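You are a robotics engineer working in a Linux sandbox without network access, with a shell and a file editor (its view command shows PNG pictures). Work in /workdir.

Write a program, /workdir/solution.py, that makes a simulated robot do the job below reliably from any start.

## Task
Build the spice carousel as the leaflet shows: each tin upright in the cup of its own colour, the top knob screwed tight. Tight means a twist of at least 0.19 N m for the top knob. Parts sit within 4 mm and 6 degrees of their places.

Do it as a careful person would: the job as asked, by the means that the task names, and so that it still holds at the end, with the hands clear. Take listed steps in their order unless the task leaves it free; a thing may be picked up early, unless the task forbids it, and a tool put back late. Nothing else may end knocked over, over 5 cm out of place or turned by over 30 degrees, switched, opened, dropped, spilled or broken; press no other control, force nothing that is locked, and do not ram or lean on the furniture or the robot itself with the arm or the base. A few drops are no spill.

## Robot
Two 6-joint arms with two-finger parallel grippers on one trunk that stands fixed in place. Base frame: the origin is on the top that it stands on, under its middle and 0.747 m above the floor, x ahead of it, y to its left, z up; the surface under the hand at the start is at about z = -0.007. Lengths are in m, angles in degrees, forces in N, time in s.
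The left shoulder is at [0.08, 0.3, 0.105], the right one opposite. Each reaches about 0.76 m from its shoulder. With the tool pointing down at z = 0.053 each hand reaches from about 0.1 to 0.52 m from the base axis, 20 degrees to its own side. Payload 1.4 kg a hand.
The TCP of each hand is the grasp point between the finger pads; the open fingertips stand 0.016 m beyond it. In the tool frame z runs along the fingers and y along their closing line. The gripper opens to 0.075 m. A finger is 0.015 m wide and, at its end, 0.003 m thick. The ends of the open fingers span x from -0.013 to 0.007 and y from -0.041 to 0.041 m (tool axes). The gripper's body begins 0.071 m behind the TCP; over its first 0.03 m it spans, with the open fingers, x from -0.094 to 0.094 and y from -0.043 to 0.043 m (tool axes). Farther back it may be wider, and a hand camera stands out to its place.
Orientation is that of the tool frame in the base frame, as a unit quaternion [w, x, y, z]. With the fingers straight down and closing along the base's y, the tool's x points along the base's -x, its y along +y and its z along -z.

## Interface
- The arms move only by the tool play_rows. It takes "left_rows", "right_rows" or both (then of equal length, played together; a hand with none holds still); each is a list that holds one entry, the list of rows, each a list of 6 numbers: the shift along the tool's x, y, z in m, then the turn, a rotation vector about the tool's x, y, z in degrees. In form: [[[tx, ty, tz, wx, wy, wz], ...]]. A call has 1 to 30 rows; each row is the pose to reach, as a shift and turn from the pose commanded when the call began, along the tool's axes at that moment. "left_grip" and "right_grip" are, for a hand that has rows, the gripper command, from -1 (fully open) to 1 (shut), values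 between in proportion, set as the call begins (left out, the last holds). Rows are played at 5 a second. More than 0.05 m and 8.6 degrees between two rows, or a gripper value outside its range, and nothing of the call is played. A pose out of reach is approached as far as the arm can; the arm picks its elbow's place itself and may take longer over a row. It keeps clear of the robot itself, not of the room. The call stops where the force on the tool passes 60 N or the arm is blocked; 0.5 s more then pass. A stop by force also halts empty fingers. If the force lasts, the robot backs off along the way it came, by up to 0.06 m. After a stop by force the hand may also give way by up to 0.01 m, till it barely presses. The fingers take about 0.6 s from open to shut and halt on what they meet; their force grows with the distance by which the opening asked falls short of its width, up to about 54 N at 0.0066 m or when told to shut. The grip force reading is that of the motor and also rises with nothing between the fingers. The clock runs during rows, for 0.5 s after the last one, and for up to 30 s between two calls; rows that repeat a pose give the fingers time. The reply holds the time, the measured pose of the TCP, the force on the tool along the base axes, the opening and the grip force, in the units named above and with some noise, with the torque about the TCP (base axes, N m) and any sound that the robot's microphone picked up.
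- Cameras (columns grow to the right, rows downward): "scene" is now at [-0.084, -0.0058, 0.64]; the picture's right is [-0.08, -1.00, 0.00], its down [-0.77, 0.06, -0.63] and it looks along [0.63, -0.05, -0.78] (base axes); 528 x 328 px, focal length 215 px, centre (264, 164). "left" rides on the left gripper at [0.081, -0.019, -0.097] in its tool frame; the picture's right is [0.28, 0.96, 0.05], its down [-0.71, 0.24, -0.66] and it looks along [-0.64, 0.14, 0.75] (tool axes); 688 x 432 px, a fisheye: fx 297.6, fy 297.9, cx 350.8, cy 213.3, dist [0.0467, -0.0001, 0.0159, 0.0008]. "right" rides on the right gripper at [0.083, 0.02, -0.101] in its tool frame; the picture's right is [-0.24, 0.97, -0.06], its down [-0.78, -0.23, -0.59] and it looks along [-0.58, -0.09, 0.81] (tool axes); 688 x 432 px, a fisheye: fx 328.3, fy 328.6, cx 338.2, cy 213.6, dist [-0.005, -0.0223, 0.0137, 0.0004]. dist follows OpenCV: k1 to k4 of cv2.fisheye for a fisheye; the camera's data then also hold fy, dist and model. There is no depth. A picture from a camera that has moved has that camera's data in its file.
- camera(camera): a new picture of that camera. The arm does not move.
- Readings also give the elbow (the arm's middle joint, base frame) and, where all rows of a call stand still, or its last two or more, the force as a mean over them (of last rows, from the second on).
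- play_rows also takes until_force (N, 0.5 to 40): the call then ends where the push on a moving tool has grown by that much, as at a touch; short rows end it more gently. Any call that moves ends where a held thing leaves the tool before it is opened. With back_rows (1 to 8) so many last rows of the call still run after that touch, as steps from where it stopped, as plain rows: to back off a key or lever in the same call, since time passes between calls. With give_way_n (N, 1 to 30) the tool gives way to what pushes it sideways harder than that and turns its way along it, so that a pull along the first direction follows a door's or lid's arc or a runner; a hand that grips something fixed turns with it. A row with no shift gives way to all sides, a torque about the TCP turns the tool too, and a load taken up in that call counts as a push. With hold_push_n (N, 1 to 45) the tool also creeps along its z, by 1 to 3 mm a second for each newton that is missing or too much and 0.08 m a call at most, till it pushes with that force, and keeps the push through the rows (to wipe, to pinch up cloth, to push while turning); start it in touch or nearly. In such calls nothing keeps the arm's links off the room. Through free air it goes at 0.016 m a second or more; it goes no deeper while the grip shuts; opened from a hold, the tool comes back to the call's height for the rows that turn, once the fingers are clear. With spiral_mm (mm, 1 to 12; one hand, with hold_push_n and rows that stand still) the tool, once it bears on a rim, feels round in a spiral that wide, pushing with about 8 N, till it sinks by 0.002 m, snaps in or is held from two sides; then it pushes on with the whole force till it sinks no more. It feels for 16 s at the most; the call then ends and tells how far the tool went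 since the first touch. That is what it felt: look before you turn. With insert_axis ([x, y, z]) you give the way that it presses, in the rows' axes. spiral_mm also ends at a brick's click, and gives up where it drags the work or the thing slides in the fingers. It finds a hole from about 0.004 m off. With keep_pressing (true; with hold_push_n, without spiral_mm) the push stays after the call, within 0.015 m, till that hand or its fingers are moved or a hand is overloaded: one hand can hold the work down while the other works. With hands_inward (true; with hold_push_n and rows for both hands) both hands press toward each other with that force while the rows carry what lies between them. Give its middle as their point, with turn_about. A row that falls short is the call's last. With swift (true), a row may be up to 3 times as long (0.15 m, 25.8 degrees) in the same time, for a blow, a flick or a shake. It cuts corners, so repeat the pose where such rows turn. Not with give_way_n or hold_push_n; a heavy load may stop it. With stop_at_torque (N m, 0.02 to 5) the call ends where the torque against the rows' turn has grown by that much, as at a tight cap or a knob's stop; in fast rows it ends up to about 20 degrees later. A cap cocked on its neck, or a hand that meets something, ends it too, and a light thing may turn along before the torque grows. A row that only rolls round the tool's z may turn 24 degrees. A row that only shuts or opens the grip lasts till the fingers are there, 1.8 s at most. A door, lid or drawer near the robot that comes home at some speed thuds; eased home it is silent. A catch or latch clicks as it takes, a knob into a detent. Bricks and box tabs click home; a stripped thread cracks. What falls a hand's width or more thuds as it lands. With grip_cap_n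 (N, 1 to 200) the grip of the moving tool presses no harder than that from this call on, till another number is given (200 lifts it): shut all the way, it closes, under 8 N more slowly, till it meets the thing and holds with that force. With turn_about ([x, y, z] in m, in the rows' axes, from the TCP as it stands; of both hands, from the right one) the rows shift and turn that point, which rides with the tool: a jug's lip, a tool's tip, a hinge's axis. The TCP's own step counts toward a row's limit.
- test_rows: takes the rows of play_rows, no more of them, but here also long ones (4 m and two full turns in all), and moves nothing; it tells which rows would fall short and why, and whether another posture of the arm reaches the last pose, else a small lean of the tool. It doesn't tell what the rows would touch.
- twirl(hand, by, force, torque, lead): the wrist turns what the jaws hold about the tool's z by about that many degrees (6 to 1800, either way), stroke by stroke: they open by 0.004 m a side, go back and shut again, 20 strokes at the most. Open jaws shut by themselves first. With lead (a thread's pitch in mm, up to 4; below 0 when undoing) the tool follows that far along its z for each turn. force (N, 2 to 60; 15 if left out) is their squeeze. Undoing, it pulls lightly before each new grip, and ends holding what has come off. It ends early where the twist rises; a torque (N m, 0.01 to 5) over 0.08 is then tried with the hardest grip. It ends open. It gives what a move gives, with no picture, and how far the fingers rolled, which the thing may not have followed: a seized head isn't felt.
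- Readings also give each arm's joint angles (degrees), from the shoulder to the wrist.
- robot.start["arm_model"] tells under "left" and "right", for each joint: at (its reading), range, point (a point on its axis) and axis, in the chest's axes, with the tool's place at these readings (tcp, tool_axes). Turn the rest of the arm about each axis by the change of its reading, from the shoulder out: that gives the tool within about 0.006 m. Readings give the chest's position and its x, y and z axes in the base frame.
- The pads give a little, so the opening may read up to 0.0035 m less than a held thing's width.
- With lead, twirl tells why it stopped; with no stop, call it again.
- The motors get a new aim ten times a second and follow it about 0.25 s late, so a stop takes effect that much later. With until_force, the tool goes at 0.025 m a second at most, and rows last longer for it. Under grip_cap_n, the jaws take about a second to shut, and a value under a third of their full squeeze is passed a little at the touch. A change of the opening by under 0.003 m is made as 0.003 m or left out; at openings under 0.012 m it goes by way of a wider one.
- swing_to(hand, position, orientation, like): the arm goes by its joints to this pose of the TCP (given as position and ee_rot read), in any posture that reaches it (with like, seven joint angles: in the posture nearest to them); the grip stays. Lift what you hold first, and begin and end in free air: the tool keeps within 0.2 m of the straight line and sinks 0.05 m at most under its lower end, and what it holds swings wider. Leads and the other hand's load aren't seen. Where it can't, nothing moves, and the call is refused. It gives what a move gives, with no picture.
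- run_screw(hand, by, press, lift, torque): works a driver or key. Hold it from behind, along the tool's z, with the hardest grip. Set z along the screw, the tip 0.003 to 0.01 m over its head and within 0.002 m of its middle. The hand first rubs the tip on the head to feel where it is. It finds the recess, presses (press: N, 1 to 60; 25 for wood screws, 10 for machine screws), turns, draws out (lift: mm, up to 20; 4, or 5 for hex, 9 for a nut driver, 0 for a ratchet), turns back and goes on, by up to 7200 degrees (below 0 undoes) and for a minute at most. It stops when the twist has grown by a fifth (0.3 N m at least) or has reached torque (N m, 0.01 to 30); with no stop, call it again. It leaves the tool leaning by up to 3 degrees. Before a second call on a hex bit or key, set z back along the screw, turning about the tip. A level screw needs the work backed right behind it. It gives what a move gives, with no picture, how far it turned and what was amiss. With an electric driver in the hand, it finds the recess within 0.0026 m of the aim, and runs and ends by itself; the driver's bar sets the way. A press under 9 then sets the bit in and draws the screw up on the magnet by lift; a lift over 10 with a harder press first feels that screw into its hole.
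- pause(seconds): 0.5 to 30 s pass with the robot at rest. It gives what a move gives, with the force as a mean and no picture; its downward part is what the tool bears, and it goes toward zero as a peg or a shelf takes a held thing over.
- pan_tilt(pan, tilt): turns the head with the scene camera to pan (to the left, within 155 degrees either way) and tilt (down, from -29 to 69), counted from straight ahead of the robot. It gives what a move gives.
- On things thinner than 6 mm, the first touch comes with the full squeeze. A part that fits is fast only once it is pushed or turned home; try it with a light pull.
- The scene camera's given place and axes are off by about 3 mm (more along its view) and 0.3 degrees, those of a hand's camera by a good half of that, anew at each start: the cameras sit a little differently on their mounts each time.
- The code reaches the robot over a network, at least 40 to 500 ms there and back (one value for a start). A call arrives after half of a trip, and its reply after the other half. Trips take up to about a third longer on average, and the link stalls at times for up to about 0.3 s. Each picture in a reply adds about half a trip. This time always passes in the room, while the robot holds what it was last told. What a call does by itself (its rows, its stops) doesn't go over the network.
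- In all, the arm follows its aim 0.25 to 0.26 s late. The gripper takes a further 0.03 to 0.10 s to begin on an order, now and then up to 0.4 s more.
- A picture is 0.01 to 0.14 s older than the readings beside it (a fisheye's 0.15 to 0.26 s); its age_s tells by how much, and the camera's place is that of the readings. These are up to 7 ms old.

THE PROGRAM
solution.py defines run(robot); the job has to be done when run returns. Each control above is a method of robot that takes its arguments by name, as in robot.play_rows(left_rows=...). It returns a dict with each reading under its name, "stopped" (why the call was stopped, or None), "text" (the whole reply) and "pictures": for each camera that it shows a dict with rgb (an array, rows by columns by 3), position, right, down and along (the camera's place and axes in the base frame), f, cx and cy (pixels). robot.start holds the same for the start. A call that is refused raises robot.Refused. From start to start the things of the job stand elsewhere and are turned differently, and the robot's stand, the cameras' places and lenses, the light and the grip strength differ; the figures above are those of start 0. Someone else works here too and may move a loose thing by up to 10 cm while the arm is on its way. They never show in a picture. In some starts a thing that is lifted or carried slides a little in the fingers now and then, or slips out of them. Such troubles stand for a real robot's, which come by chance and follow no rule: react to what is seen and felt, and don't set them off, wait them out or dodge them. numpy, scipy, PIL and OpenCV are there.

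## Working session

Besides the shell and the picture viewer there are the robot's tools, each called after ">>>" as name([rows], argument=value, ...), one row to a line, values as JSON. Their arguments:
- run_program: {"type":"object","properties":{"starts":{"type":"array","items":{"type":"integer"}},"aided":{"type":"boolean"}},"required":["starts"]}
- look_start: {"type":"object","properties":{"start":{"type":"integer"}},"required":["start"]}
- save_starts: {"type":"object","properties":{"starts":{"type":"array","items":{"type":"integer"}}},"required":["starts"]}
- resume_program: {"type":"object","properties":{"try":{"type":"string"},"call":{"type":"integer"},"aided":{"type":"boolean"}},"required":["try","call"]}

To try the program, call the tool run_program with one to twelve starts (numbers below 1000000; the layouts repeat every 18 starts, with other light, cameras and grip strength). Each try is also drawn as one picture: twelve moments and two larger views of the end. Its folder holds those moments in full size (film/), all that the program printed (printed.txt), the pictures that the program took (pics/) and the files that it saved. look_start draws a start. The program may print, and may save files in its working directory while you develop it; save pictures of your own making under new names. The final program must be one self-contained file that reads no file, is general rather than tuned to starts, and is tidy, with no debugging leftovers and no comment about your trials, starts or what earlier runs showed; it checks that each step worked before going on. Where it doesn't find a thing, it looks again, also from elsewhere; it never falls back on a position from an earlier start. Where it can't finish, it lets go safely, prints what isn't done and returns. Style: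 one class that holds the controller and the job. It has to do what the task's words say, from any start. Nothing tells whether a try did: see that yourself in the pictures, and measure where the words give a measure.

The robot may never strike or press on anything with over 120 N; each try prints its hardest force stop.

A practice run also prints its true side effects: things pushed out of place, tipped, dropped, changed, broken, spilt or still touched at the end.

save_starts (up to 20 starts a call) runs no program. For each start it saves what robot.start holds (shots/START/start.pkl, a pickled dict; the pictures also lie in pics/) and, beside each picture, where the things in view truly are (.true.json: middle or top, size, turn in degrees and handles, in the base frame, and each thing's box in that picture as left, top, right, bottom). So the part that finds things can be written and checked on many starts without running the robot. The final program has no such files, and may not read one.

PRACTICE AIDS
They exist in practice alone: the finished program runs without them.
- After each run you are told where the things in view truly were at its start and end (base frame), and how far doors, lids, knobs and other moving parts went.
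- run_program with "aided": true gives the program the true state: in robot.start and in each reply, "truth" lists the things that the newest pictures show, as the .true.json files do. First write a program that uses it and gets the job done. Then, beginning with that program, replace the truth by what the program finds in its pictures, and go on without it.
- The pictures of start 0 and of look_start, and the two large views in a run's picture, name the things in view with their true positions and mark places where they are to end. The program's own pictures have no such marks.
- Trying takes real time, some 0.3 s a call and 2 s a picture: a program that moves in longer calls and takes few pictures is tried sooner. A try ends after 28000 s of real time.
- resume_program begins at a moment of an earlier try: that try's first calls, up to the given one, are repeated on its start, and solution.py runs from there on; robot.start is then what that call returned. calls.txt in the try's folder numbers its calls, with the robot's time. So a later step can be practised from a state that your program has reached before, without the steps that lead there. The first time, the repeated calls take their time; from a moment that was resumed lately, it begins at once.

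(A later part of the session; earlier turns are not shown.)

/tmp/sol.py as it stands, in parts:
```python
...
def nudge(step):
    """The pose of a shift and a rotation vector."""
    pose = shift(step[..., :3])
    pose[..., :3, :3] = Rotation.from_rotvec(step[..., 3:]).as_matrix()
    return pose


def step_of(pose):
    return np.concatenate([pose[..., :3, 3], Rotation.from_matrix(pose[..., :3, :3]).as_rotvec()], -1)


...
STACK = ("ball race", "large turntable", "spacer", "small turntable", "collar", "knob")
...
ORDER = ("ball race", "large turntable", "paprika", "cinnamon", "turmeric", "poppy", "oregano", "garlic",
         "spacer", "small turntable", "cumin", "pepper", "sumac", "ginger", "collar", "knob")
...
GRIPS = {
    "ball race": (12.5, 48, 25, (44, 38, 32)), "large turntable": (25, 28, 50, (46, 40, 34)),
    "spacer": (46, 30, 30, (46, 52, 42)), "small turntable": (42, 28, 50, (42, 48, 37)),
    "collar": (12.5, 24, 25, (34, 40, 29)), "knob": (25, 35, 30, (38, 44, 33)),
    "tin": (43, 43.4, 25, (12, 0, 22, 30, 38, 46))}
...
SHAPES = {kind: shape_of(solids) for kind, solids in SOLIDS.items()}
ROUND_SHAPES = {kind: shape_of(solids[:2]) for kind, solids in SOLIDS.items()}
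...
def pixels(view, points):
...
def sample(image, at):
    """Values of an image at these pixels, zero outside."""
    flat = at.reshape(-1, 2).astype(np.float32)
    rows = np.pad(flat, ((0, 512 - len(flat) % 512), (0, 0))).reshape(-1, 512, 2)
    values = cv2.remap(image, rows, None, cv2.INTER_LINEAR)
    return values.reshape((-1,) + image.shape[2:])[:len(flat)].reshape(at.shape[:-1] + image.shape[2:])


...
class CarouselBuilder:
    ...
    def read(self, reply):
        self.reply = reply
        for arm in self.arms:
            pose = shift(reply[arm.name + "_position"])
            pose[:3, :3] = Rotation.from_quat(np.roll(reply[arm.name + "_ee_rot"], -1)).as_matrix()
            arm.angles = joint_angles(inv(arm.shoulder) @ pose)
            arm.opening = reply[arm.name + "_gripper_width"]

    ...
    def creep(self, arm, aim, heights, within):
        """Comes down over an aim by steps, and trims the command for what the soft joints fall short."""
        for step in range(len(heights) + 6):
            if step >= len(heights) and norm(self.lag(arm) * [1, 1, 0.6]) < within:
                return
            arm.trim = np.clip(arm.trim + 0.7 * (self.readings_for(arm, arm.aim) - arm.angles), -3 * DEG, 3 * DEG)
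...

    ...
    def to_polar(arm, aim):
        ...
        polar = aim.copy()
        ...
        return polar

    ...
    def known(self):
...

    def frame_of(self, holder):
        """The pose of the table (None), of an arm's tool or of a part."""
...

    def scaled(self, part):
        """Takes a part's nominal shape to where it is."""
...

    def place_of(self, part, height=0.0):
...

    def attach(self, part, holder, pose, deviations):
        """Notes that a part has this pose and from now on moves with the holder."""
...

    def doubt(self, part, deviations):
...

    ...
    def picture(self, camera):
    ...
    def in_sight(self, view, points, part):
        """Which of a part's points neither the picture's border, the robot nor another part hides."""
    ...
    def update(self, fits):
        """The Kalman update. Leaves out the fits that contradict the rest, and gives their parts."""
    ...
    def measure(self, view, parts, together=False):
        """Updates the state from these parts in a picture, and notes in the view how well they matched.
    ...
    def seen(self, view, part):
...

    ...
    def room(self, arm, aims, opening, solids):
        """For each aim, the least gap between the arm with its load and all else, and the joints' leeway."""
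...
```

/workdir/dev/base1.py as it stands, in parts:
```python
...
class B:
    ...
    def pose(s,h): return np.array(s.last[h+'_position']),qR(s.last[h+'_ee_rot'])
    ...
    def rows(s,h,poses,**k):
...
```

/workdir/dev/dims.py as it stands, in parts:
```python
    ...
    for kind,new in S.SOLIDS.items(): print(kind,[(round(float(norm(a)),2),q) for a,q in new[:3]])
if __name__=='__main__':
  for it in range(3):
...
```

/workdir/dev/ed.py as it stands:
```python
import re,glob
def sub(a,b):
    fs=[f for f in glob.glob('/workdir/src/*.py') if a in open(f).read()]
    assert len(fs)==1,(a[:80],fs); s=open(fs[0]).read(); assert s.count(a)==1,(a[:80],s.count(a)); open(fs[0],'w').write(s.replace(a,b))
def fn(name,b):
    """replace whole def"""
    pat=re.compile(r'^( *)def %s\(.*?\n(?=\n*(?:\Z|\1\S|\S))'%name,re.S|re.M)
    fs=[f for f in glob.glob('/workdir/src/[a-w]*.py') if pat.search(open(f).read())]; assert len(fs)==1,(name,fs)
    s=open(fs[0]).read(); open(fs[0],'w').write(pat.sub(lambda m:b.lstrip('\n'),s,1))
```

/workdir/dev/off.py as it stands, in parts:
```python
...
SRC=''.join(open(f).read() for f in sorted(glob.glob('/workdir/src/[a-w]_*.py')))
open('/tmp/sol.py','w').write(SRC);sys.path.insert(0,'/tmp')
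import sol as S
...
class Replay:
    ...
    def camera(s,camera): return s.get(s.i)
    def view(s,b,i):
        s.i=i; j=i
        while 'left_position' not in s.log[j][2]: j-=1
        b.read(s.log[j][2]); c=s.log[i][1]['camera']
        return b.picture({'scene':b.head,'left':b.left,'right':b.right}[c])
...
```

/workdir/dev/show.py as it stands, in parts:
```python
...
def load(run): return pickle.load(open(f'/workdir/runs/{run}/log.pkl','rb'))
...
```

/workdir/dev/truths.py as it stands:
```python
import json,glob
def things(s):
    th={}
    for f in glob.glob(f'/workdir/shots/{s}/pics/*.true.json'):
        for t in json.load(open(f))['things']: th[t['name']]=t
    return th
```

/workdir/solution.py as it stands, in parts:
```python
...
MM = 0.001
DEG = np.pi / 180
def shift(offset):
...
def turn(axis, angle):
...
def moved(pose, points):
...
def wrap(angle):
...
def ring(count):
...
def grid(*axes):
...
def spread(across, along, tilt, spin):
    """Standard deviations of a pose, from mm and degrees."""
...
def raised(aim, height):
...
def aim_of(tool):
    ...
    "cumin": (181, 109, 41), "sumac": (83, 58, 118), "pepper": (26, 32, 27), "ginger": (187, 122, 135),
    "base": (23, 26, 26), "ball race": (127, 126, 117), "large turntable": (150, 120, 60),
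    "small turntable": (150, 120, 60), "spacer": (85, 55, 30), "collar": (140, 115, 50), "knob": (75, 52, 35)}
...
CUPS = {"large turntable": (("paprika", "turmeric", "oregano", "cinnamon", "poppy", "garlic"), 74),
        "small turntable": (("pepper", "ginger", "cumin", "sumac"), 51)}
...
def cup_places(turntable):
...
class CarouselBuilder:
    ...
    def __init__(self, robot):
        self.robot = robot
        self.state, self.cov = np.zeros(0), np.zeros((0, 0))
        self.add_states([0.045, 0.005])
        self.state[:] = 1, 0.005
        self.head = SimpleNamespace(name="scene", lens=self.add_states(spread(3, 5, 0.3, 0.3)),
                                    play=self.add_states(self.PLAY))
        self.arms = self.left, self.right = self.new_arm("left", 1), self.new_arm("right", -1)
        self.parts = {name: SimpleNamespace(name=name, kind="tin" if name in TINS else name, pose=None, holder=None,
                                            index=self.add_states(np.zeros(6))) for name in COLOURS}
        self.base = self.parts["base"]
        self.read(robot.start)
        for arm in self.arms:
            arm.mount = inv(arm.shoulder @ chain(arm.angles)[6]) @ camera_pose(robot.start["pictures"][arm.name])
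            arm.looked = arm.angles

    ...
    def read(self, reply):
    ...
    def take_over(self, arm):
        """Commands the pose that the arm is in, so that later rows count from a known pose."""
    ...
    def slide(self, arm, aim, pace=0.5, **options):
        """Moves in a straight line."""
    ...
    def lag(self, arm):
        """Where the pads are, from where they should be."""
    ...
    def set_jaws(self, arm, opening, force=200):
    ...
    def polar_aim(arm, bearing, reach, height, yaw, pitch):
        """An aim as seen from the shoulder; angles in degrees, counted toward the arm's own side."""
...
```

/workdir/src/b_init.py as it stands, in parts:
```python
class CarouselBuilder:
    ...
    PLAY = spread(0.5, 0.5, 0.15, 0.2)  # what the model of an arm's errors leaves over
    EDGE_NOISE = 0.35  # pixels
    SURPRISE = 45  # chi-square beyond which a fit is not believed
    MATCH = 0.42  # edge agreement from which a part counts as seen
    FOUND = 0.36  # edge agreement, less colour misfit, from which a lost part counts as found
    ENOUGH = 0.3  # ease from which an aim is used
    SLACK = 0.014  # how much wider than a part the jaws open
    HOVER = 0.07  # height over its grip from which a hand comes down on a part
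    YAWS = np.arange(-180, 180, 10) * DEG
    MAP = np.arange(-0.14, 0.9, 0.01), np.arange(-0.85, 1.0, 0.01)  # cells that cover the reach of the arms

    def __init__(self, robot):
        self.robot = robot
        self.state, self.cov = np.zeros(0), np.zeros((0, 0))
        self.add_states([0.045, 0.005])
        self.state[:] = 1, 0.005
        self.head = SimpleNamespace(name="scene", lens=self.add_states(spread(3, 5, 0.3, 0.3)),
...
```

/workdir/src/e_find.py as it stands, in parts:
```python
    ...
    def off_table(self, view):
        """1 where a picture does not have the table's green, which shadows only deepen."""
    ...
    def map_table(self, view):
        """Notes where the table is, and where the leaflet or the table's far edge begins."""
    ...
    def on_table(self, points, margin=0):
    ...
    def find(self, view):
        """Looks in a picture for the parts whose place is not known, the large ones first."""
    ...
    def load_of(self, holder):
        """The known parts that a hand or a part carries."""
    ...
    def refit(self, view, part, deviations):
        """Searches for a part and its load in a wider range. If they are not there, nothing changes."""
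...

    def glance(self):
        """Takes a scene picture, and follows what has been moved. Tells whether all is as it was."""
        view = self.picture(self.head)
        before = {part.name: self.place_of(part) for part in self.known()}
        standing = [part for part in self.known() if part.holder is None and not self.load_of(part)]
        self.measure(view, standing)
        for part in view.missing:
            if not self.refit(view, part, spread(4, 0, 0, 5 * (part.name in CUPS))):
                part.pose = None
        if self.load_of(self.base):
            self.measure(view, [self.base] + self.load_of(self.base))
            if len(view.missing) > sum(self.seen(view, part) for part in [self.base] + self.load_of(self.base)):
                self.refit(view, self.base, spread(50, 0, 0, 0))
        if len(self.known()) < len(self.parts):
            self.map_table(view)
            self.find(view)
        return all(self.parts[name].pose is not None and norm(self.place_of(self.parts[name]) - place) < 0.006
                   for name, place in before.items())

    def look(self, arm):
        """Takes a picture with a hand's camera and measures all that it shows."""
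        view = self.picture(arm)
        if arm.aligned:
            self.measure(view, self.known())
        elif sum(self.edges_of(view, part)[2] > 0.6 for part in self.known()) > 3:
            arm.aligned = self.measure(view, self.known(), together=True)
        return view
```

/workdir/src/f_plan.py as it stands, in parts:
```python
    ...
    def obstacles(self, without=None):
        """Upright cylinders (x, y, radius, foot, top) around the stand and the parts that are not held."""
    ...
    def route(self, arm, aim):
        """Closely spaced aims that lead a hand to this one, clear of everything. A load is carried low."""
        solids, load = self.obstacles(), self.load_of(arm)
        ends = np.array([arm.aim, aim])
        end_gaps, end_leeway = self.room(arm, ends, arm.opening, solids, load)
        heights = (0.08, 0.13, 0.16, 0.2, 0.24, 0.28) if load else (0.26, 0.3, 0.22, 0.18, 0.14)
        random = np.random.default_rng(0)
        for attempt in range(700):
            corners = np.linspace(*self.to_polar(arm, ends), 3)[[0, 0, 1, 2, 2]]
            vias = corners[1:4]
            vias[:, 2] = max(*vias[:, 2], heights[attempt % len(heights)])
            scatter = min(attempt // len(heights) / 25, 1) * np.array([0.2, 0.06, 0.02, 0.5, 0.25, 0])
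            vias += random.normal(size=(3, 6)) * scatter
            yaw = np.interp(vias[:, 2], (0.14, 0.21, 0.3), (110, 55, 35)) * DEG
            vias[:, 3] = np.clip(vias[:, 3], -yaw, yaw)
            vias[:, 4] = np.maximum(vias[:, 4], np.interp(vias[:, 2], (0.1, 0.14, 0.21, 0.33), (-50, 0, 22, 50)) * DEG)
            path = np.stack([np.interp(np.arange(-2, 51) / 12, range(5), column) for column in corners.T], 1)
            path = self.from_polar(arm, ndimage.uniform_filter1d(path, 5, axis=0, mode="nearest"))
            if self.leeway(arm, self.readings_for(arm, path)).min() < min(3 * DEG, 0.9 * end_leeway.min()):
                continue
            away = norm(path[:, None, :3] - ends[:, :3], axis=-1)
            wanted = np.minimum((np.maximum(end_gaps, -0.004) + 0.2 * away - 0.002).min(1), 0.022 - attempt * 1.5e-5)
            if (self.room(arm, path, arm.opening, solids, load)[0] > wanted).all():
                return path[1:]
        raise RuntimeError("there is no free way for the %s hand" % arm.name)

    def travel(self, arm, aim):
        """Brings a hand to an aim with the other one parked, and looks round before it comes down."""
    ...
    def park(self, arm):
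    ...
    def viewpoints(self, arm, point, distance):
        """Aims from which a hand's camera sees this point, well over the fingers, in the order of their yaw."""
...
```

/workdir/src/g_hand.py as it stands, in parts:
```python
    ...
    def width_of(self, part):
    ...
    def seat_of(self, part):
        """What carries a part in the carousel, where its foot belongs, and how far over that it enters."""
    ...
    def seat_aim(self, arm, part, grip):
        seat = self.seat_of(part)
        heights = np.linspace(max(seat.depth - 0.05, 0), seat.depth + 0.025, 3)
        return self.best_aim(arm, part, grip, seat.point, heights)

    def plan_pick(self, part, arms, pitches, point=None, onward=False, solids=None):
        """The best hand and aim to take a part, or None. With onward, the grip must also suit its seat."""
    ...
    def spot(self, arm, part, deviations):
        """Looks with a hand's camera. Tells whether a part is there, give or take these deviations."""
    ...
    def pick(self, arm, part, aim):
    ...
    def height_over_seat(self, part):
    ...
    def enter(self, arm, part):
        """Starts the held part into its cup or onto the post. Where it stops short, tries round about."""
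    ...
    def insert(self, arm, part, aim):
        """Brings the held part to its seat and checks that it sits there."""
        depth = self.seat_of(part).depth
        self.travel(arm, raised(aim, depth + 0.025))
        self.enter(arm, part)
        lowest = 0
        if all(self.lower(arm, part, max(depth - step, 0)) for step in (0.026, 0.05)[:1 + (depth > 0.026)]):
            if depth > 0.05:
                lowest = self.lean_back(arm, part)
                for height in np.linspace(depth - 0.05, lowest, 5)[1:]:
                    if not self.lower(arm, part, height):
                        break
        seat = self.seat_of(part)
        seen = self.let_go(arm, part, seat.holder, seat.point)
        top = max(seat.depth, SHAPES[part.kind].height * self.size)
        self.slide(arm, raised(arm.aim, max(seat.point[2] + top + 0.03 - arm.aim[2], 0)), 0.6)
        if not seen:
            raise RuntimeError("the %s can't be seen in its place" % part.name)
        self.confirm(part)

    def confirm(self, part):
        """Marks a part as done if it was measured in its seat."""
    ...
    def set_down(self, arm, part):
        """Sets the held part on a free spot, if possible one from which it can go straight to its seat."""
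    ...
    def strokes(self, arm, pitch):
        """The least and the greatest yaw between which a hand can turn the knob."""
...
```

```bash
cd /workdir/dev && python - <<'E'
from ed import *
fn('screw','''
    def tighten(self, arm, last, idle):
        """Turns on by small steps until the knob is tight, runs free or the stroke ends. Gives the twist."""
        self.set_jaws(arm, 0, 45)
        twists = [0.0]
        while wrap(arm.aim[3] - last) > 0 and min(twists[-2:]) < self.TIGHT and twists[-1] < 1.35 * self.TIGHT:
            self.slide(arm, arm.aim - [0, 0, 0, (0.6 if twists[-1] > 0.25 else 1.4) * DEG, 0, 0])
            twists.append(self.twist(arm) - idle)
            if len(twists) > 14 and np.mean(twists[-5:]) < 0.09:
                return 0
        return max(min(twists[-2:]), twists[-1] / 1.35)

    def screw(self, arm, knob):
        """Screws the held knob down stroke by stroke, and tightens it."""
        pitch = np.clip(arm.aim[4], 32 * DEG, 46 * DEG)
        last, first = self.strokes(arm, pitch)
        twist = 0
        for _ in range(60):
            idle = self.twist(arm)
            end = np.r_[arm.aim[:2], arm.aim[2] - 0.002, last, arm.aim[4:]]
            if twist > 0.09 or not self.slide(arm, end, 1, stop_at_torque=0.12):
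                twist = self.tighten(arm, last, idle) if wrap(arm.aim[3] - last) > 5 * DEG else 0.1
            self.set_jaws(arm, self.width_of(knob) + 0.011)
            if knob.holder is arm:
                self.attach(knob, self.base, shift(self.seat_of(knob).point + [0, 0, self.height_over_seat(knob)]),
                            spread(1, 1, 2, 0))
            if twist < self.TIGHT:
                self.slide(arm, np.r_[self.place_of(knob, GRIPS["knob"][0] * MM), first, pitch, 0], 1.25)
            self.doubt(knob, spread(0.2, 0.7, 0.5, 0))
            self.doubt(self.base, spread(0.3, 0, 0, 0.5))
            if not self.spot(arm, knob, spread(3, 4, 5, 0)):
                knob.pose = knob.holder = None
                raise RuntimeError("the knob is not on the post")
            if twist >= self.TIGHT:
                self.slide(arm, raised(arm.aim, 0.04))
                return self.confirm(knob)
            self.creep(arm, np.r_[self.place_of(knob, GRIPS["knob"][0] * MM), first, pitch, 0], [0], 1.2 * MM)
            self.set_jaws(arm, 0, 18)
        raise RuntimeError("the knob does not get tight")
''')
sub('''        self.enter(arm, part)
''','''        self.enter(arm, part)
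        if part.name == "knob":
            return self.screw(arm, part)
''')
sub('''    YAWS = np''','''    TIGHT = 0.33  # N m as read; the margin over the 0.19 asked for covers the joints' friction
    YAWS = np''')
sub('''        self.read(robot.start)''','''        self.table, self.front = self.votes == 0, np.full(len(self.MAP[1]), 9.0)
        self.read(robot.start)''')
fn('glance','''
    def glance(self):
        """Takes a scene picture, and follows what has been moved. Tells whether all is as it was."""
        view = self.picture(self.head)
        before = {part.name: self.place_of(part) for part in self.known() if part.holder is None}
        carousel = [self.base] + self.load_of(self.base)
        self.measure(view, self.known())
        missing = view.missing
        for part in missing:
            if part.holder is None and not self.load_of(part):
                if not self.refit(view, part, spread(4, 0, 0, 5 * (part.name in CUPS))) and self.vacated(view, part):
                    part.pose = None
        if len(carousel) > 1 and sum(part.done for part in missing) > sum(self.seen(view, part) for part in carousel):
            self.refit(view, self.base, spread(50, 0, 0, 0))
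        if len(self.known()) < len(self.parts):
            self.map_table(view)
            self.find(view)
        return all(self.parts[name].pose is not None and norm(self.place_of(self.parts[name]) - place) < 0.008
                   for name, place in before.items())

    def vacated(self, view, part):
        """Whether a picture shows bare table where some of a part should be."""
        shape = ROUND_SHAPES[part.kind]
        face = moved(self.scaled(part), ring(16) * 0.7 * shape.radius + [0, 0, shape.core[0, 4]])
        face = face[self.in_sight(view, face, part)]
        return sample(self.off_table(view), pixels(view, face)).sum() < len(face) - 3
''')
sub('''        view = self.picture(arm)
        if arm.aligned:''','''        view = self.picture(arm)
        for name in CUPS:
            self.doubt(self.parts[name], spread(0.1, 0, 0.2, 0.7) * self.parts[name].done)
        if arm.aligned:''')
E
cd .. && cat > src/h_job.py <<'E'

    # ------------------------------------------------------------ the job

    def all_found(self):
        return len(self.known()) == len(self.parts)

    def inspect(self, arm, point, distance):
        """Looks at a point with a hand's camera from three sides."""
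        aims = self.viewpoints(arm, point, distance)
        for aim in aims[[len(aims) // 2, 0, -1]] if len(aims) else ():
            self.travel(arm, aim)
            self.look(arm)

    def survey(self):
        """Finds all parts with the head's camera, matches the hands' cameras to it, and searches with those."""
        for arm in self.arms:
            self.park(arm)
        for pan in (3, 38, -35):
            self.read(self.robot.pan_tilt(pan=pan, tilt=58))
            self.glance()
        self.read(self.robot.pan_tilt(pan=6, tilt=56))
        if len(self.known()) < 4:
            raise RuntimeError("the parts can't be found")
        for arm in self.arms[::-1]:
            if not arm.aligned:
                places = np.array([self.place_of(part) for part in self.known()])
                nearest = np.argsort(norm(places - arm.shoulder[:3, 3] - [0.3, 0, 0], axis=1))[:8]
                self.inspect(arm, places[nearest].mean(0), 0.33)
        points = grid((0.05, 0.22, 0.45), np.arange(-0.54, 0.7, 0.2), [0])
        hidden = grid(*self.MAP, [0])[self.votes.ravel() == 0]
        for point in sorted(points, key=lambda point: -(norm(hidden - point, axis=1) < 0.1).sum()):
            arm = self.left if point[1] > 0 else self.right
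            aims = [] if self.all_found() else self.viewpoints(arm, point, 0.32)
            if len(aims):
                self.travel(arm, aims[aims[:, 2].argmax()])
                self.find(self.look(arm))

    def due(self):
        return next((self.parts[name] for name in ORDER if not self.parts[name].done), None)

    def arms_for(self, part):
        if part.name != "knob":
            return self.arms
        return [max(self.arms, key=lambda arm: np.ptp(self.strokes(arm, 38 * DEG)) + 0.01 * arm.side)]

    def in_the_way(self):
        """A part that stands so near the post that the large turntable would touch it or shut it in."""
        carousel = self.carousel()
        for part in self.known():
            if part.holder is None and part.name in ORDER[2:]:
                gap = norm(self.place_of(part)[:2] - carousel[:2]) - carousel[2] - SHAPES[part.kind].radius * self.size
                if gap < 0.009 or gap < 0.04 and not self.plan_pick(
                        part, self.arms, GRIPS["tin"][3], solids=np.vstack([self.obstacles(part), carousel])):
                    return part
        return None

    def fetch(self, part):
        """Picks a part up, if it can with a grip that also suits its seat."""
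        plan = self.due() is part and self.plan_pick(part, self.arms_for(part), GRIPS[part.kind][3], onward=True)
        if plan and part.name in STACK and norm(plan[0].post_seen_at - self.place_of(self.base)) > 0.008:
            self.inspect(plan[0], self.place_of(self.base, 0.1), 0.27)
            plan[0].post_seen_at = self.place_of(self.base)
            return
        plan = plan or self.plan_pick(part, self.arms, GRIPS["tin"][3] + (-15, -30, 54))
        if not plan:
            raise RuntimeError("no hand can reach the %s" % part.name)
        self.pick(plan[0], part, plan[1])

    def deliver(self, arm, part):
        aim, ease = self.seat_aim(arm, part, aim_of(inv(part.pose))) if self.due() is part else (None, 0)
        if ease > 0.6 * self.ENOUGH:
            self.insert(arm, part, aim)
        else:
            self.set_down(arm, part)

    def step(self):
        """Does the next thing that is needed."""
        for arm in self.arms:
            for part in self.load_of(arm):
                return self.deliver(arm, part)
        if not (self.all_found() and self.left.aligned and self.right.aligned):
            self.survey()
            if not self.all_found():
                raise RuntimeError("not all parts can be found")
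        else:
            self.fetch(self.due().name == "large turntable" and self.in_the_way() or self.due())

    def build(self):
        for arm in self.arms:
            self.take_over(arm)
            self.slide(arm, self.polar_aim(arm, 0, 0.4, 0.3, 0, 48), 1)
        steps = dict.fromkeys(ORDER, 0)
        while self.due() and steps[self.due().name] < 14:
            steps[self.due().name] += 1
            try:
                self.step()
            except (RuntimeError, self.robot.Refused) as trouble:
                print("Trying again:", trouble)
        for arm in self.arms:
            self.park(arm)
        left = [name for name in ORDER if not self.parts[name].done]
        print("Not done: " + ", ".join(left) if left else "The carousel is built.")


def run(robot):
    CarouselBuilder(robot).build()
E
cd dev && python - <<'E'
from ed import *
sub('if load else (0.26, 0.3, 0.22,','if load else (0.28, 0.25, 0.22,')
E
cd .. && git mv 2>/dev/null; mv src/x_collect.py dev/x_collect_old.py; cat > src/x_debug.py <<'E'

import pickle,sys,time,traceback,os
np.set_printoptions(suppress=True,linewidth=250,precision=3)
def short(n): return {'carousel base':'base','spacer column':'spacer','brass collar':'collar','top knob':'knob'}.get(n,n.replace(' tin',''))
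class Rec:
    def __init__(s,r): s.r=r; s.start=r.start; s.Refused=r.Refused; s.log=[('start',{},s.strip(r.start))]; s.T={}; s.t=0
    def strip(s,r): return {**r,'pictures':{k:{a:b for a,b in v.items() if a!='rgb'} for k,v in r.get('pictures',{}).items()}}
    def __getattr__(s,n):
        def f(**k):
            r=getattr(s.r,n)(**k); s.log.append((n,k,s.strip(r))); s.t=r.get('time',s.t)
            if r.get('truth') is not None: s.T={short(t['name']):t for t in r['truth']}
            if r.get('heard'): print('!! HEARD',r['heard'])
            if r.get('stopped'): print('!! STOP',r['stopped'])
            return r
        return f
def mm(v,d=1): return '('+' '.join('%.*f'%(d,x*1000) for x in np.ravel(v))+')'
def fa(a): return mm(a[:3],0)+mm(a[3:]/DEG/1000,0)
def say(s,*a): print('%4d %4.0f'%(len(s.robot.log)-1,s.robot.t),*a,flush=True)
def terr(s,p):
    t=s.robot.T.get(p.name)
    if t is None or p.pose is None: return ''
    e=s.place_of(p,SHAPES[p.kind].height/2)-[0,0,s.state[1]]-t['centre']
    return 'E'+mm(e)+'t%s'%t['tilt']
def trel(s,p):
    T=s.robot.T; h=s.seat_of(p).holder
    if p.name not in T or h.name not in T: return ''
    c=np.array(T[h.name]['centre'])
    if p.kind=='tin': c=c+turn(2,(T[h.name]['yaw']+(30 if h.name[0]=='l' else 45))*DEG)[:3,:3]@cup_places(h.name)[p.name]*MM*s.size
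    return 'TRUE'+mm((T[p.name]['centre']-c)[:2])+'t%s'%T[p.name]['tilt']
def hook(name,pre=None,post=None):
    if not hasattr(CarouselBuilder,name): return
    f=getattr(CarouselBuilder,name)
    def g(s,*a,**k):
        if pre: pre(s,*a,**k)
        r=f(s,*a,**k)
        if post: post(s,r,*a,**k)
        return r
    setattr(CarouselBuilder,name,g)
def save(s):
    if SAVE: pickle.dump({k:v for k,v in s.__dict__.items() if k not in('robot','reply')},open('st%04d.pkl'%(len(s.robot.log)-1),'wb'))
    say(s,'STEP',s.due().name,'size %.3f'%s.size,'cpu %.0f'%time.process_time())
    if s.due().name==UNTIL: raise KeyboardInterrupt
def inhand(s,p): return fa(aim_of(inv(p.pose@turn(2,aim_of(inv(p.pose))[3]))))
def m_(s,r,v,parts,together=False):
    if together: say(s,'  together',v.camera.name,parts[0].name,r,'%.2f'%v.match.get(parts[0].name,-1))
    elif any(m<=s.MATCH for m in v.match.values()) and VERB: say(s,'  low',v.camera.name,{k:round(float(m),2) for k,m in v.match.items() if m<=s.MATCH},'of',len(v.match))
def pic(s,v,c): G['v']=v
G={}
hook('step',save); hook('measure',None,m_); hook('picture',None,pic)
hook('pick',lambda s,a,p,aim:say(s,' pick',a.name,p.name,fa(aim)),lambda s,r,a,p,aim:say(s,'  held w',mm(a.opening-s.width_of(p)),'lag',mm(s.lag(a))))
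hook('insert',lambda s,a,p,aim:say(s,' insert',a.name,p.name,fa(aim)))
hook('set_down',lambda s,a,p,*x:say(s,' set_down',a.name,p.name))
hook('inspect',lambda s,a,p,d:say(s,' inspect',a.name,mm(p,0)),lambda s,r,a,p,d:say(s,'  base',terr(s,s.base),'size %.3f'%s.size))
hook('spot',None,lambda s,r,a,p,*d:say(s,'  spot',p.name[:6],'%.2f'%G['v'].match.get(p.name,-1),'#%d'%sum(l[0]=='camera' for l in s.robot.log),terr(s,p),inhand(s,p) if p.holder is a else 'off'+mm(s.place_of(p)-s.seat_of(p).point)+'%.1f'%(norm(s.frame_of(p)[:2,2])/DEG) if p.holder else ''))
hook('creep',lambda s,*a:G.update(n=len(s.robot.log)),lambda s,r,a,*x:[say(s,'  creep',len(s.robot.log)-G['n'],'lag',mm(s.lag(a)),trel(s,p)) for p in s.load_of(a)])
hook('height_over_seat',None,lambda s,r,p:p.holder.name in('left','right') and say(s,'   h',mm(r),'depth',mm(s.seat_of(p).depth-r),'lag',mm(s.lag(p.holder)),'F',s.reply[p.holder.name+'_ft_force']))
hook('wiggle',lambda s,*a:say(s,'   wiggle'))
hook('lean_back',None,lambda s,r,a,p:say(s,'  lean',fa(a.aim),mm(r)))
hook('twist',None,lambda s,r,a:print(r,end=' '))
hook('glance',None,lambda s,r:r or say(s,'  glance: moved; unknown',[n for n,p in s.parts.items() if p.pose is None]))
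def run(robot):
  R=Rec(robot); o=sys.stdout; sys.stdout=open('out.txt','w'); t=time.time()
  try:
    if RESUME:
        s=CarouselBuilder.__new__(CarouselBuilder); s.__dict__.update(pickle.load(open(RESUME,'rb'))); s.robot=R; s.reply=R.start
        s.rise=lambda:None
    else: s=CarouselBuilder(R)
    s.build()
  except BaseException: traceback.print_exc(file=sys.stdout)
  finally:
    print('END real %.0f sim %.0f cpu %.0f'%(time.time()-t,R.t,time.process_time())); pickle.dump(R.log,open('log.pkl','wb')); sys.stdout.close(); sys.stdout=o
E
cat > mk.sh <<'E'
#!/bin/sh
# mk.sh [until-part] [resume-pickle] : debug build
cd /workdir; cat src/[a-x]_*.py > solution.py; printf "UNTIL='%s'\nRESUME='%s'\nSAVE=1\nVERB=${VERB:-0}\n" "$1" "$2" >> solution.py; python -m py_compile solution.py; python -m pyflakes solution.py 2>/dev/null
E
cd dev && python - <<'E'
from ed import *
sub('''    def build(self):
        for arm in self.arms:
            self.take_over(arm)
            self.slide(arm, self.polar_aim(arm, 0, 0.4, 0.3, 0, 48), 1)
''','''    def rise(self):
        for arm in self.arms:
            self.take_over(arm)
            self.slide(arm, self.polar_aim(arm, 0, 0.4, 0.3, 0, 48), 1)

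    def build(self):
        self.rise()
''')
E
cd ..; VERB=1 sh mk.sh
```

```text
(no output)
```

```bash
cd /workdir/dev && cat > mock.py <<'E'
from off import *
from truths import things
import io,contextlib,traceback
class Fake:
    Refused=KeyError
    def __init__(s,n):
        s.start=pickle.load(open(f'/workdir/shots/{n}/start.pkl','rb')); s.r=dict(s.start,stopped=None,text=''); s.t=0; s.n=0; s.turned=0
    def swing_to(s,**k): return s.r
    def pan_tilt(s,**k): return s.r
    def play_rows(s,**k):
        h='left' if 'left_rows' in k else 'right'; rows=np.array(k[h+'_rows'][0]); assert len(rows)<=30,len(rows); rows[:,3:]*=DEG
        P=nudge(np.vstack([np.zeros(6),rows])); d=step_of(inv(P[:-1])@P[1:])
        assert norm(d[:,:3],axis=1).max()<.05 and norm(d[:,3:],axis=1).max()<8.6*DEG,(norm(d[:,:3],axis=1).max(),norm(d[:,3:],axis=1).max()/DEG)
        T=shift(s.r[h+'_position']); T[:3,:3]=Rotation.from_quat(np.roll(s.r[h+'_ee_rot'],-1)).as_matrix(); T=T@P[-1]
        s.r[h+'_position']=T[:3,3]; s.r[h+'_ee_rot']=np.roll(Rotation.from_matrix(T[:3,:3]).as_quat(),1); s.t+=.2*len(rows)+.8; s.n+=1
        if h+'_grip' in k: s.r[h+'_gripper_width']=(1-k[h+'_grip'])*.0375 if k[h+'_grip']<1 else s.w
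        s.r['stopped']=None
        if 'stop_at_torque' in k:
            s.turned+=1
            if s.turned>19: s.r['stopped']='torque'
        s.r[h+'_torque']=[0,0,.5 if s.turned>19 and h+'_grip' not in k else 0]
        return s.r
class M(CarouselBuilder):
    def glance(s,*a): return True
    def look(s,a): a.aligned=True
    def spot(s,*a): return True
    def pick(s,a,p,aim): s.robot.w=s.width_of(p); s.o.append('%s%s%.0f'%(p.name[:3],a.name[0].upper(),aim[4]/DEG)); super().pick(a,p,aim)
    def set_down(s,a,p): s.o[-1]+='*'; super().set_down(a,p)
    def lean_back(s,a,p): r=super().lean_back(a,p); s.o[-1]+='>%.0f:%.0f'%(a.aim[4]/DEG,r*1000); return r
def make(n,seed,move):
    rg=np.random.default_rng(seed*100+n); R=Fake(n); b=M(R); b.o=[]; T={short(k):v for k,v in things(n).items()}
    b.state[0]=T['large turntable']['size'][0]/.208
    xs,ys=b.MAP; c=T['base']['centre']
    f=max(t['centre'][0]+t['size'][0]/2 for k,t in T.items() if -.0<t['centre'][1]<.4 and k!='leaflet')+.025
    b.front=np.where((ys>0)&(ys<.42),max(f,.54),.72); b.table=(xs[:,None]<b.front)&(ys>-.45)&(ys<.8)&(xs[:,None]>-.08); b.votes=b.table*2.-1
    def free(p,at):
        O=b.obstacles(p); return (norm(O[:,:2]-at[:2],axis=1)-O[:,2]).min()>SHAPES[p.kind].radius+(.03 if p.name=='knob' else .01) and b.on_table(at[None],int(SHAPES[p.kind].radius*100)+2)[0]
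    for k,p in b.parts.items():
        if k in T: p.pose=shift([*T[k]['centre'][:2],0])@turn(2,rg.uniform(0,7))
    p=b.parts['knob']
    while p.pose is None:
        at=np.array([rg.uniform(.0,.56),rg.uniform(-.35,.3),0])
        if free(p,at): p.pose=shift(at)
    for i in range(50*move):
        at=b.place_of(b.base)+ring(36)[rg.integers(36)]*rg.uniform(.04,.1)
        if free(b.base,at): b.base.pose=shift(at); break
    return b
if __name__=='__main__':
  seed,move=int(sys.argv[1]),int(sys.argv[2])
  for n in map(int,sys.argv[3:]) if sys.argv[3:] else range(18):
    b=make(n,seed,move); t=time.time(); f=io.StringIO()
    with contextlib.redirect_stdout(f):
        try: b.build()
        except Exception: print(traceback.format_exc()[-500:])
    o=[x for x in b.o if len(sys.argv)>3 or '*' in x or ':' in x and not x.endswith(':0') or x[3]=='R' and x[:3] in 'bal lar spa sma col kno']
    print(n,(b.place_of(b.base)[:2]*100).round(),'%.0fs'%(time.time()-t),'sim %.0f'%b.robot.t,b.robot.n,*o,list(dict.fromkeys(f.getvalue().replace('Trying again: ','').replace('The carousel is built.','').strip().split('\n'))),flush=True)
E
OMP_NUM_THREADS=1 timeout 500 python mock.py 0 0 2 0
```

```text
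2 [33. 16.] 0s sim 97 26 ['~~~~~~~^^', '  File "/tmp/sol.py", line 1402, in build', '    self.step()', '    ~~~~~~~~~^^', '  File "/tmp/sol.py", line 1385, in step', '    self.survey()', '    ~~~~~~~~~~~^^', '  File "/tmp/sol.py", line 1339, in survey', '    self.find(self.look(arm))', '    ~~~~~~~~~^^^^^^^^^^^^^^^^', '  File "/tmp/sol.py", line 844, in find', '    free = self.unexplained(view)', '  File "/tmp/sol.py", line 784, in unexplained', '    mask = view.frame.copy()', '           ^^^^^^^^^^', "AttributeError: 'NoneType' object has no attribute 'frame'"]
0 [38. 19.] 8s sim 868 415 balL32>54:0 cumL22* ginL12* smaL12* larL46>54:0 papL12 cinL22 turL12 popL22 oreL46 garL38 spaL46>46:0 smaL42>42:0 cumL22 pepL22 sumL46 ginR38 ginR46 colL34 knoL38 ['a pose is out of reach', 's(**{arm.name + "_rows": [rows.tolist()]}, **options))', '              ~~~~~~~~~~~~~~~~~~~~^^^^^^^^^^^^^^^^^^^^^^^^^^^^^^^^^^^^^^^^^^^^^^^^^^^^', '  File "/workdir/dev/mock.py", line 13, in play_rows', '    assert norm(d[:,:3],axis=1).max()<.05 and norm(d[:,3:],axis=1).max()<8.6*DEG,(norm(d[:,:3],axis=1).max(),norm(d[:,3:],axis=1).max()/DEG)', '           ^^^^^^^^^^^^^^^^^^^^^^^^^^^^^^^^^^^^^^^^^^^^^^^^^^^^^^^^^^^^^^^^^^^^^', 'AssertionError: (np.float64(0.0008004128831346313), np.float64(9.290381755121029))']
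```

```bash
cd /workdir/dev && python - <<'E'
from ed import *
sub("first, pitch, 0], 1.25)","first, pitch, 0], 1)")
sub("np.linspace(max(seat.depth - 0.05, 0), seat.depth + 0.025, 3)","np.linspace(max(seat.depth - 0.05, 0), max(seat.depth + 0.025, 0.04), 3)")
sub('''        top = max(seat.depth, SHAPES[part.kind].height * self.size)
        self.slide(arm, raised(arm.aim, max(seat.point[2] + top + 0.03 - arm.aim[2], 0)), 0.6)
''','''        self.slide(arm, raised(arm.aim, max(seat.point[2] + seat.depth + 0.032 - arm.aim[2], 0.008)), 0.6)
''')
E
sed -i "s/^    p=b.parts\['knob'\]/    p=[p for p in b.parts.values() if p.pose is None][0]/" mock.py
export OMP_NUM_THREADS=1; (python mock.py 0 0 > /tmp/m0 & python mock.py 1 1 > /tmp/m1; wait); cat /tmp/m0 /tmp/m1 | cut -c1-330
```

```text
0 [38. 19.] 9s sim 1343 640 cumL22* ginL12* smaL12* ['the knob does not sit right', 'Not done: knob']
1 [28. 17.] 9s sim 1358 629 garL12* ['the knob does not sit right', 'Not done: knob']
2 [33. 16.] 10s sim 1387 638 turL12* spaR52>52:0 ginR12* ['a pose is out of reach', 'Not done: knob']
3 [23. 17.] 7s sim 1070 469 balL32>54:6 spaR46>46:0 ['']
4 [30. 12.] 9s sim 1402 646 cinL12* sumL12* colL-15* ['a pose is out of reach', 'Not done: knob']
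5 [18.  9.] 7s sim 1310 600 spaR46>46:0 colR34 knoR12* ['the knob does not sit right', 'Not done: knob']
6 [29. 18.] 40s sim 407 184 ['there is no free way for the right hand', 'dule>', '    try: b.build()', '         ~~~~~~~^^', '  File "/tmp/sol.py", line 1405, in build', '    self.park(arm)', '    ~~~~~~~~~^^^^^', '  File "/tmp/sol.py", line 1036, in park', '    self.follow(arm, self.route(arm, self.polar_aim(arm, 128, 0.47, 0.2
7 [23. 16.] 10s sim 1286 620 ginL12* colL0* spaL46>46:8 knoR12* ['the knob does not sit right', 'Not done: knob']
8 [32. 22.] 10s sim 1254 608 colL0* ['the knob does not sit right', 'Not done: knob']
9 [26. 21.] 11s sim 1347 632 knoL12* colR30* ['a pose is out of reach', 'the knob does not sit right', 'Not done: knob']
10 [17.  2.] 11s sim 1330 604 spaR46>46:0 smaR42>42:0 colR34 ['a pose is out of reach', 'Not done: knob']
11 [27. 12.] 9s sim 1129 489 colR40 knoR12* ['']
12 [29. 13.] 9s sim 1365 620 balR44>54:0 colR12* spaR46>46:0 knoR22* ['the knob does not sit right', 'a pose is out of reach', 'Not done: knob']
13 [34. 19.] 7s sim 1039 469 smaL12* ['']
14 [28. 16.] 10s sim 1389 641 balR44>54:0 garR12* colL38* knoR22* ['the knob does not sit right', 'Not done: knob']
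15 [24. 35.] 9s sim 1009 472 sumR12* ['']
16 [31. 18.] 8s sim 1120 499 knoR22* ['a pose is out of reach']
17 [17. 12.] 10s sim 1252 600 spaR46>46:0 colR40 ['the knob does not sit right', 'Not done: knob']
0 [32. 27.] 9s sim 1230 596 smaL12* ['a pose is out of reach', 'Not done: knob']
1 [34. 15.] 14s sim 1515 678 pepL22* colL12* cumR22* sumR12* ['a pose is out of reach', 'Not done: knob']
2 [25. 23.] 11s sim 1357 623 balR12* spaR52>52:0 ['the knob does not sit right', 'a pose is out of reach', 'Not done: knob']
3 [25. 20.] 8s sim 1277 550 balL38>54:6 smaL12* papR22* spaR52>52:0 cumR12* ['a pose is out of reach']
4 [35. 10.] 8s sim 1278 540 cinL12* garL22* colL12* knoR12* ['']
5 [12. 10.] 9s sim 1325 603 spaR46>46:0 knoR38 knoR38 knoR38 knoR38 knoR38 knoR38 knoR38 ['a pose is out of reach', 'Not done: knob']
6 [27. 15.] 45s sim 410 183 ['there is no free way for the right hand', 'dule>', '    try: b.build()', '         ~~~~~~~^^', '  File "/tmp/sol.py", line 1405, in build', '    self.park(arm)', '    ~~~~~~~~~^^^^^', '  File "/tmp/sol.py", line 1036, in park', '    self.follow(arm, self.route(arm, self.polar_aim(arm, 128, 0.47, 0.2
7 [23. 21.] 18s sim 1329 633 colL12* sumR12* knoR12* ['the knob does not sit right', 'Not done: knob']
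8 [31. 17.] 11s sim 1225 585 ['a pose is out of reach', 'Not done: knob']
9 [20. 16.] 13s sim 1275 604 colR40 knoR22* ['the knob does not sit right', 'Not done: knob']
10 [14. -7.] 12s sim 1383 624 oreR12* spaR46>46:0 smaR42>42:0 colR34 ['a pose is out of reach', 'Not done: knob']
11 [31. 14.] 9s sim 1117 485 pepL12* ['']
12 [29. 20.] 14s sim 1418 679 balR12* garL12* sumL12* smaL12* knoL12* ['the knob does not sit right', 'Not done: knob']
13 [37. 16.] 12s sim 1077 485 pepL22* knoR12* ['']
14 [22. 19.] 12s sim 1293 618 balR44>54:0 spaL12* knoR12* ['the knob does not sit right', 'Not done: knob']
15 [23. 39.] 19s sim 618 288 ['there is no free way for the left hand', 'Not done: sumac, ginger, collar, knob']
16 [37. 25.] 9s sim 1375 641 oreL12* smaL12* cumR12* ['a pose is out of reach', 'Not done: knob']
17 [23. 14.] 10s sim 1327 622 smaL12* spaR46>46:0 colR40 ['the knob does not sit right', 'Not done: knob']
```

```bash
cd /workdir/dev && python - <<'E'
s=open('mock.py').read()
s=s.replace("    def spot(s,*a): return True","""    def spot(s,a,p,d):
        if p.name=='knob' and p.holder is s.base: p.pose[2,3]=max(p.pose[2,3]-.0007,.19*s.size)
        return True
    def step(s):
        try: super().step()
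        except RuntimeError: print('@',s.due().name,[f.name for f in traceback.extract_tb(sys.exc_info()[2])][2:],[(s.to_polar(a,a.aim)/[DEG,MM,MM,DEG,DEG,DEG]).round().tolist() for a in s.arms if not a.parked],s.goal); raise
    def route(s,a,aim): s.goal=(s.to_polar(a,aim)/[DEG,MM,MM,DEG,DEG,DEG]).round(); return super().route(a,aim)
    def slide(s,a,aim,*x,**k): s.goal=(s.to_polar(a,aim)/[DEG,MM,MM,DEG,DEG,DEG]).round(); return super().slide(a,aim,*x,**k)""")
open('mock.py','w').write(s)
E
export OMP_NUM_THREADS=1; (python mock.py 0 0 2 6 > /tmp/m0 & python mock.py 1 1 5 15 > /tmp/m1; wait); cat /tmp/m0 /tmp/m1 | cut -c1-630
```

```text
2 [33. 16.] 9s sim 1162 507 balL44>54:0 turL12* larL46>54:0 papL22 cinR30 turL12 popL12 oreL12 garR22 spaR52>52:0 smaL42>42:0 cumL38 pepL22 sumR38 ginR12* ginL46 colL34 knoL38 ['']
6 [29. 18.] 39s sim 407 184 balL32>54:0 larL46>54:0 papL12 cinL12 turL30 popL22 oreL22 garR46 ["@ garlic ['deliver', 'insert', 'travel', 'route', 'route'] [[27.0, 584.0, 113.0, 33.0, 46.0, 0.0]] [ 71. 492. 115. -41.  46.   0.]", 'there is no free way for the right hand', '~~~~~~^^^^^^^^^^^^^^^^^^^^^^^^^^^^^^^^^^^^^^^^^^^^^^^^^^', '  File "/workdir/dev/mock.py", line 32, in route', '    def route(s,a,aim): s.goal=(s.to_polar(a,aim)/[DEG,MM,MM,DEG,DEG,DEG]).round(); return super().route(a,aim)', '                                                                                           ~~~~~~~~~~~~~^^^^^^^', '  File "/tmp/soTraceback (most recent call last):
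  File "/workdir/dev/mock.py", line 23, in <module>
    class M(CarouselBuilder):
            ^^^^^^^^^^^^^^^
NameError: name 'CarouselBuilder' is not defined
```

```bash
cd /workdir/dev && python - <<'E'
s=open('off.py').read()
s=s.replace("open('/tmp/sol.py','w').write(SRC);sys.path.insert(0,'/tmp')","import os;open('/tmp/sol%d'%os.getpid(),'w').write(SRC);os.rename('/tmp/sol%d'%os.getpid(),'/tmp/sol.py');sys.path.insert(0,'/tmp');sys.dont_write_bytecode=True")
open('off.py','w').write(s)
E
cat > t8.py <<'E'
from mock import *
b=make(int(sys.argv[3]),int(sys.argv[1]),int(sys.argv[2])); b.rise()
try:
    while b.due(): b.step()
except RuntimeError as e:
    tb=e.__traceback__
    while tb.tb_next: tb=tb.tb_next
    L=tb.tb_frame.f_locals; print(b.o[-3:])
    if 'end_gaps' in L:
        print(L['end_gaps'],L['end_leeway']/DEG); a=L['arm']
        for e in L['ends']: print([x.round(3) for x in b.room(a,raised(e,np.arange(0,.2,.02)),a.opening,L['solids'],L['load'])])
E
python t8.py 0 0 6; python t8.py 1 1 15; python t8.py 1 1 5
```

```text
@ garlic ['deliver', 'insert', 'travel', 'route', 'route'] [[27.0, 584.0, 113.0, 33.0, 46.0, 0.0]] [ 71. 492. 115. -41.  46.   0.]
['popL22', 'oreL22', 'garR46']
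[-0.013  0.025] [43.434 49.729]
[array([-0.013, -0.005,  0.003, -1.   , -1.   , -1.   , -1.   , -1.   , -1.   , -1.   ]), array([ 0.758,  0.659,  0.535, -1.   , -1.   , -1.   , -1.   , -1.   , -1.   , -1.   ])]
[array([ 0.025,  0.031,  0.037,  0.048,  0.048,  0.048,  0.048,  0.05 , -1.   , -1.   ]), array([ 0.868,  0.79 ,  0.709,  0.624,  0.532,  0.432,  0.313,  0.141, -1.   , -1.   ])]
@ sumac ['deliver', 'insert', 'travel', 'route', 'route'] [[-74.0, 628.0, 113.0, 4.0, 46.0, 0.0]] [ 39. 152. 203. -19.  46.   0.]
['cumL46', 'pepL38', 'sumL46']
[0.061 0.016] [35.694 14.407]
[array([ 0.061,  0.06 , -1.   , -1.   , -1.   , -1.   , -1.   , -1.   , -1.   , -1.   ]), array([ 0.623,  0.409, -1.   , -1.   , -1.   , -1.   , -1.   , -1.   , -1.   , -1.   ])]
[array([ 0.016,  0.017,  0.026,  0.032,  0.047, -1.   , -1.   , -1.   , -1.   , -1.   ]), array([ 0.251,  0.198,  0.143,  0.087,  0.027, -0.037, -0.105, -0.18 , -0.266, -0.369])]
@ knob ['deliver', 'insert', 'screw', 'slide', 'slide', 'follow'] [[81.0, 407.0, 214.0, 54.0, 38.0, 0.0]] [ 81. 407. 254.  54.  38.   0.]
['ginL38', 'colL34', 'knoR38']
```

```bash
cd /workdir/dev && python - <<'E'
from ed import *
sub("np.maximum(end_gaps, -0.004) + 0.2","np.maximum(end_gaps, -0.03) + 0.2")
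sub('''            vias[:, 4] = np.maximum(vias[:, 4], np.interp(vias[:, 2], (0.1, 0.14, 0.21, 0.33), (-50, 0, 22, 50)) * DEG)
''','''            vias[:, 1] = np.clip(vias[:, 1], 0.15, 0.52)
            pitch = np.interp(vias[:, 2], (0.1, 0.14, 0.21, 0.33), (-50, 0, 22, 50)) * DEG
            vias[:, 4] = np.maximum(vias[:, 4], pitch + 2.5 * np.maximum(vias[:, 1] - 0.4, 0))
''')
sub('''                self.slide(arm, raised(arm.aim, 0.04))
                return self.confirm(knob)''','''                self.slide(arm, raised(np.r_[arm.aim[:3], (first + last) / 2, 46 * DEG, 0], 0.035))
                return self.confirm(knob)''')
E
export OMP_NUM_THREADS=1; (python mock.py 0 0 > /tmp/m0 & sleep 2; python mock.py 1 1 > /tmp/m1; wait); cat /tmp/m0 /tmp/m1 | grep -v "\[''\]" | cut -c1-430; cd ..; VERB=1 sh mk.sh turmeric
```

```text
(no output)
```

>>> run_program(starts=[20,19], aided=true)

```text
start 20: the program ran to its end; ended at 132 s after 57 calls; force stops 0; side effects: wj spice race is still touched; picture: runs/015_start20/film.png
truly, at the start (base frame, m): carousel base middle [0.326, 0.165, 0.096], turned -75.0 degrees; paprika tin middle [0.389, -0.085, 0.02], turned 47.0 degrees; turmeric tin middle [0.396, 0.051, 0.02], turned 82.0 degrees; oregano tin middle [0.313, 0.002, 0.02], turned 18.0 degrees; cinnamon tin middle [0.306, -0.358, 0.02], turned -129.0 degrees; poppy tin middle [0.222, -0.049, 0.02], turned -39.0 degrees; garlic tin middle [0.555, -0.15, 0.02], turned 161.0 degrees; large turntable middle [0.303, 0.607, 0.011], turned -172.0 degrees; cumin tin middle [0.111, 0.01, 0.02], turned -36.0 degrees; sumac tin middle [0.25, -0.117, 0.02], turned 59.0 degrees; pepper tin middle [0.11, -0.151, 0.02], turned 19.0 degrees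; ginger tin middle [0.474, -0.262, 0.02], turned -118.0 degrees; small turntable middle [0.405, 0.362, 0.021], turned -77.0 degrees; spacer column middle [0.457, -0.192, 0.021], turned -61.0 degrees; brass collar middle [0.464, -0.07, -0.001], turned -91.0 degrees; top knob middle [0.356, -0.169, 0.01], turned -63.0 degrees
truly, at the end (base frame, m): carousel base middle [0.326, 0.165, 0.096], turned -75.0 degrees; ball race middle [-0.235, 0.674, 0.219], turned -137.0 degrees; paprika tin middle [0.389, -0.085, 0.02], turned 47.0 degrees; turmeric tin middle [0.396, 0.051, 0.02], turned 82.0 degrees; oregano tin middle [0.313, 0.002, 0.02], turned 18.0 degrees; cinnamon tin middle [0.306, -0.358, 0.02], turned -129.0 degrees; poppy tin middle [0.222, -0.049, 0.02], turned -39.0 degrees; garlic tin middle [0.555, -0.15, 0.02], turned 161.0 degrees; large turntable middle [0.303, 0.607, 0.011], turned -172.0 degrees; cumin tin middle [0.111, 0.01, 0.02], turned -36.0 degrees; sumac tin middle [0.25, -0.117, 0.02], turned 59.0 degrees; pepper tin middle [0.11, -0.151, 0.02], turned 19.0 degrees; ginger tin middle [0.474, -0.262, 0.02], turned -118.0 degrees; small turntable middle [0.405, 0.362, 0.021], turned -77.0 degrees; spacer column middle [0.457, -0.192, 0.021], turned -61.0 degrees; brass collar middle [0.464, -0.07, -0.001], turned -91.0 degrees

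start 19: the program ran to its end; ended at 171 s after 121 calls; force stops 0; side effects: none; picture: runs/015_start19/film.png
truly, at the start (base frame, m): carousel base middle [0.284, 0.168, 0.097], turned -93.0 degrees; ball race middle [0.469, 0.22, -0.003], turned -26.0 degrees; paprika tin middle [0.433, -0.02, 0.019], turned -55.0 degrees; turmeric tin middle [0.255, -0.047, 0.019], turned -97.0 degrees; oregano tin middle [0.493, -0.056, 0.019], turned -48.0 degrees; cinnamon tin middle [0.393, -0.103, 0.019], turned -137.0 degrees; poppy tin middle [0.29, -0.247, 0.019], turned -95.0 degrees; garlic tin middle [0.152, 0.215, 0.019], turned -1.0 degrees; large turntable middle [0.161, 0.553, 0.009], turned -177.0 degrees; cumin tin middle [0.534, -0.263, 0.019], turned 16.0 degrees; sumac tin middle [0.31, -0.38, 0.019], turned -111.0 degrees; pepper tin middle [0.488, 0.082, 0.019], turned -127.0 degrees; ginger tin middle [0.136, 0.128, 0.019], turned 92.0 degrees; small turntable middle [0.431, 0.358, 0.02], turned -107.0 degrees; spacer column middle [0.203, -0.146, 0.02], turned 117.0 degrees; brass collar middle [0.364, 0.036, -0.003], turned -143.0 degrees
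truly, at the end (base frame, m): carousel base middle [0.284, 0.168, 0.097], turned -93.0 degrees; ball race middle [0.469, 0.22, -0.003], turned -26.0 degrees; paprika tin middle [0.433, -0.02, 0.019], turned -55.0 degrees; turmeric tin middle [0.255, -0.047, 0.019], turned -97.0 degrees; oregano tin middle [0.493, -0.056, 0.019], turned -48.0 degrees; cinnamon tin middle [0.393, -0.103, 0.019], turned -137.0 degrees; poppy tin middle [0.29, -0.247, 0.019], turned -95.0 degrees; garlic tin middle [0.152, 0.215, 0.019], turned -1.0 degrees; large turntable middle [0.161, 0.553, 0.009], turned -177.0 degrees; cumin tin middle [0.534, -0.263, 0.019], turned 16.0 degrees; sumac tin middle [0.31, -0.38, 0.019], turned -111.0 degrees; pepper tin middle [0.488, 0.082, 0.019], turned -127.0 degrees; ginger tin middle [0.136, 0.128, 0.019], turned 92.0 degrees; small turntable middle [0.431, 0.358, 0.02], turned -107.0 degrees; spacer column middle [0.203, -0.146, 0.02], turned 117.0 degrees; brass collar middle [0.364, 0.036, -0.003], turned -143.0 degrees
```

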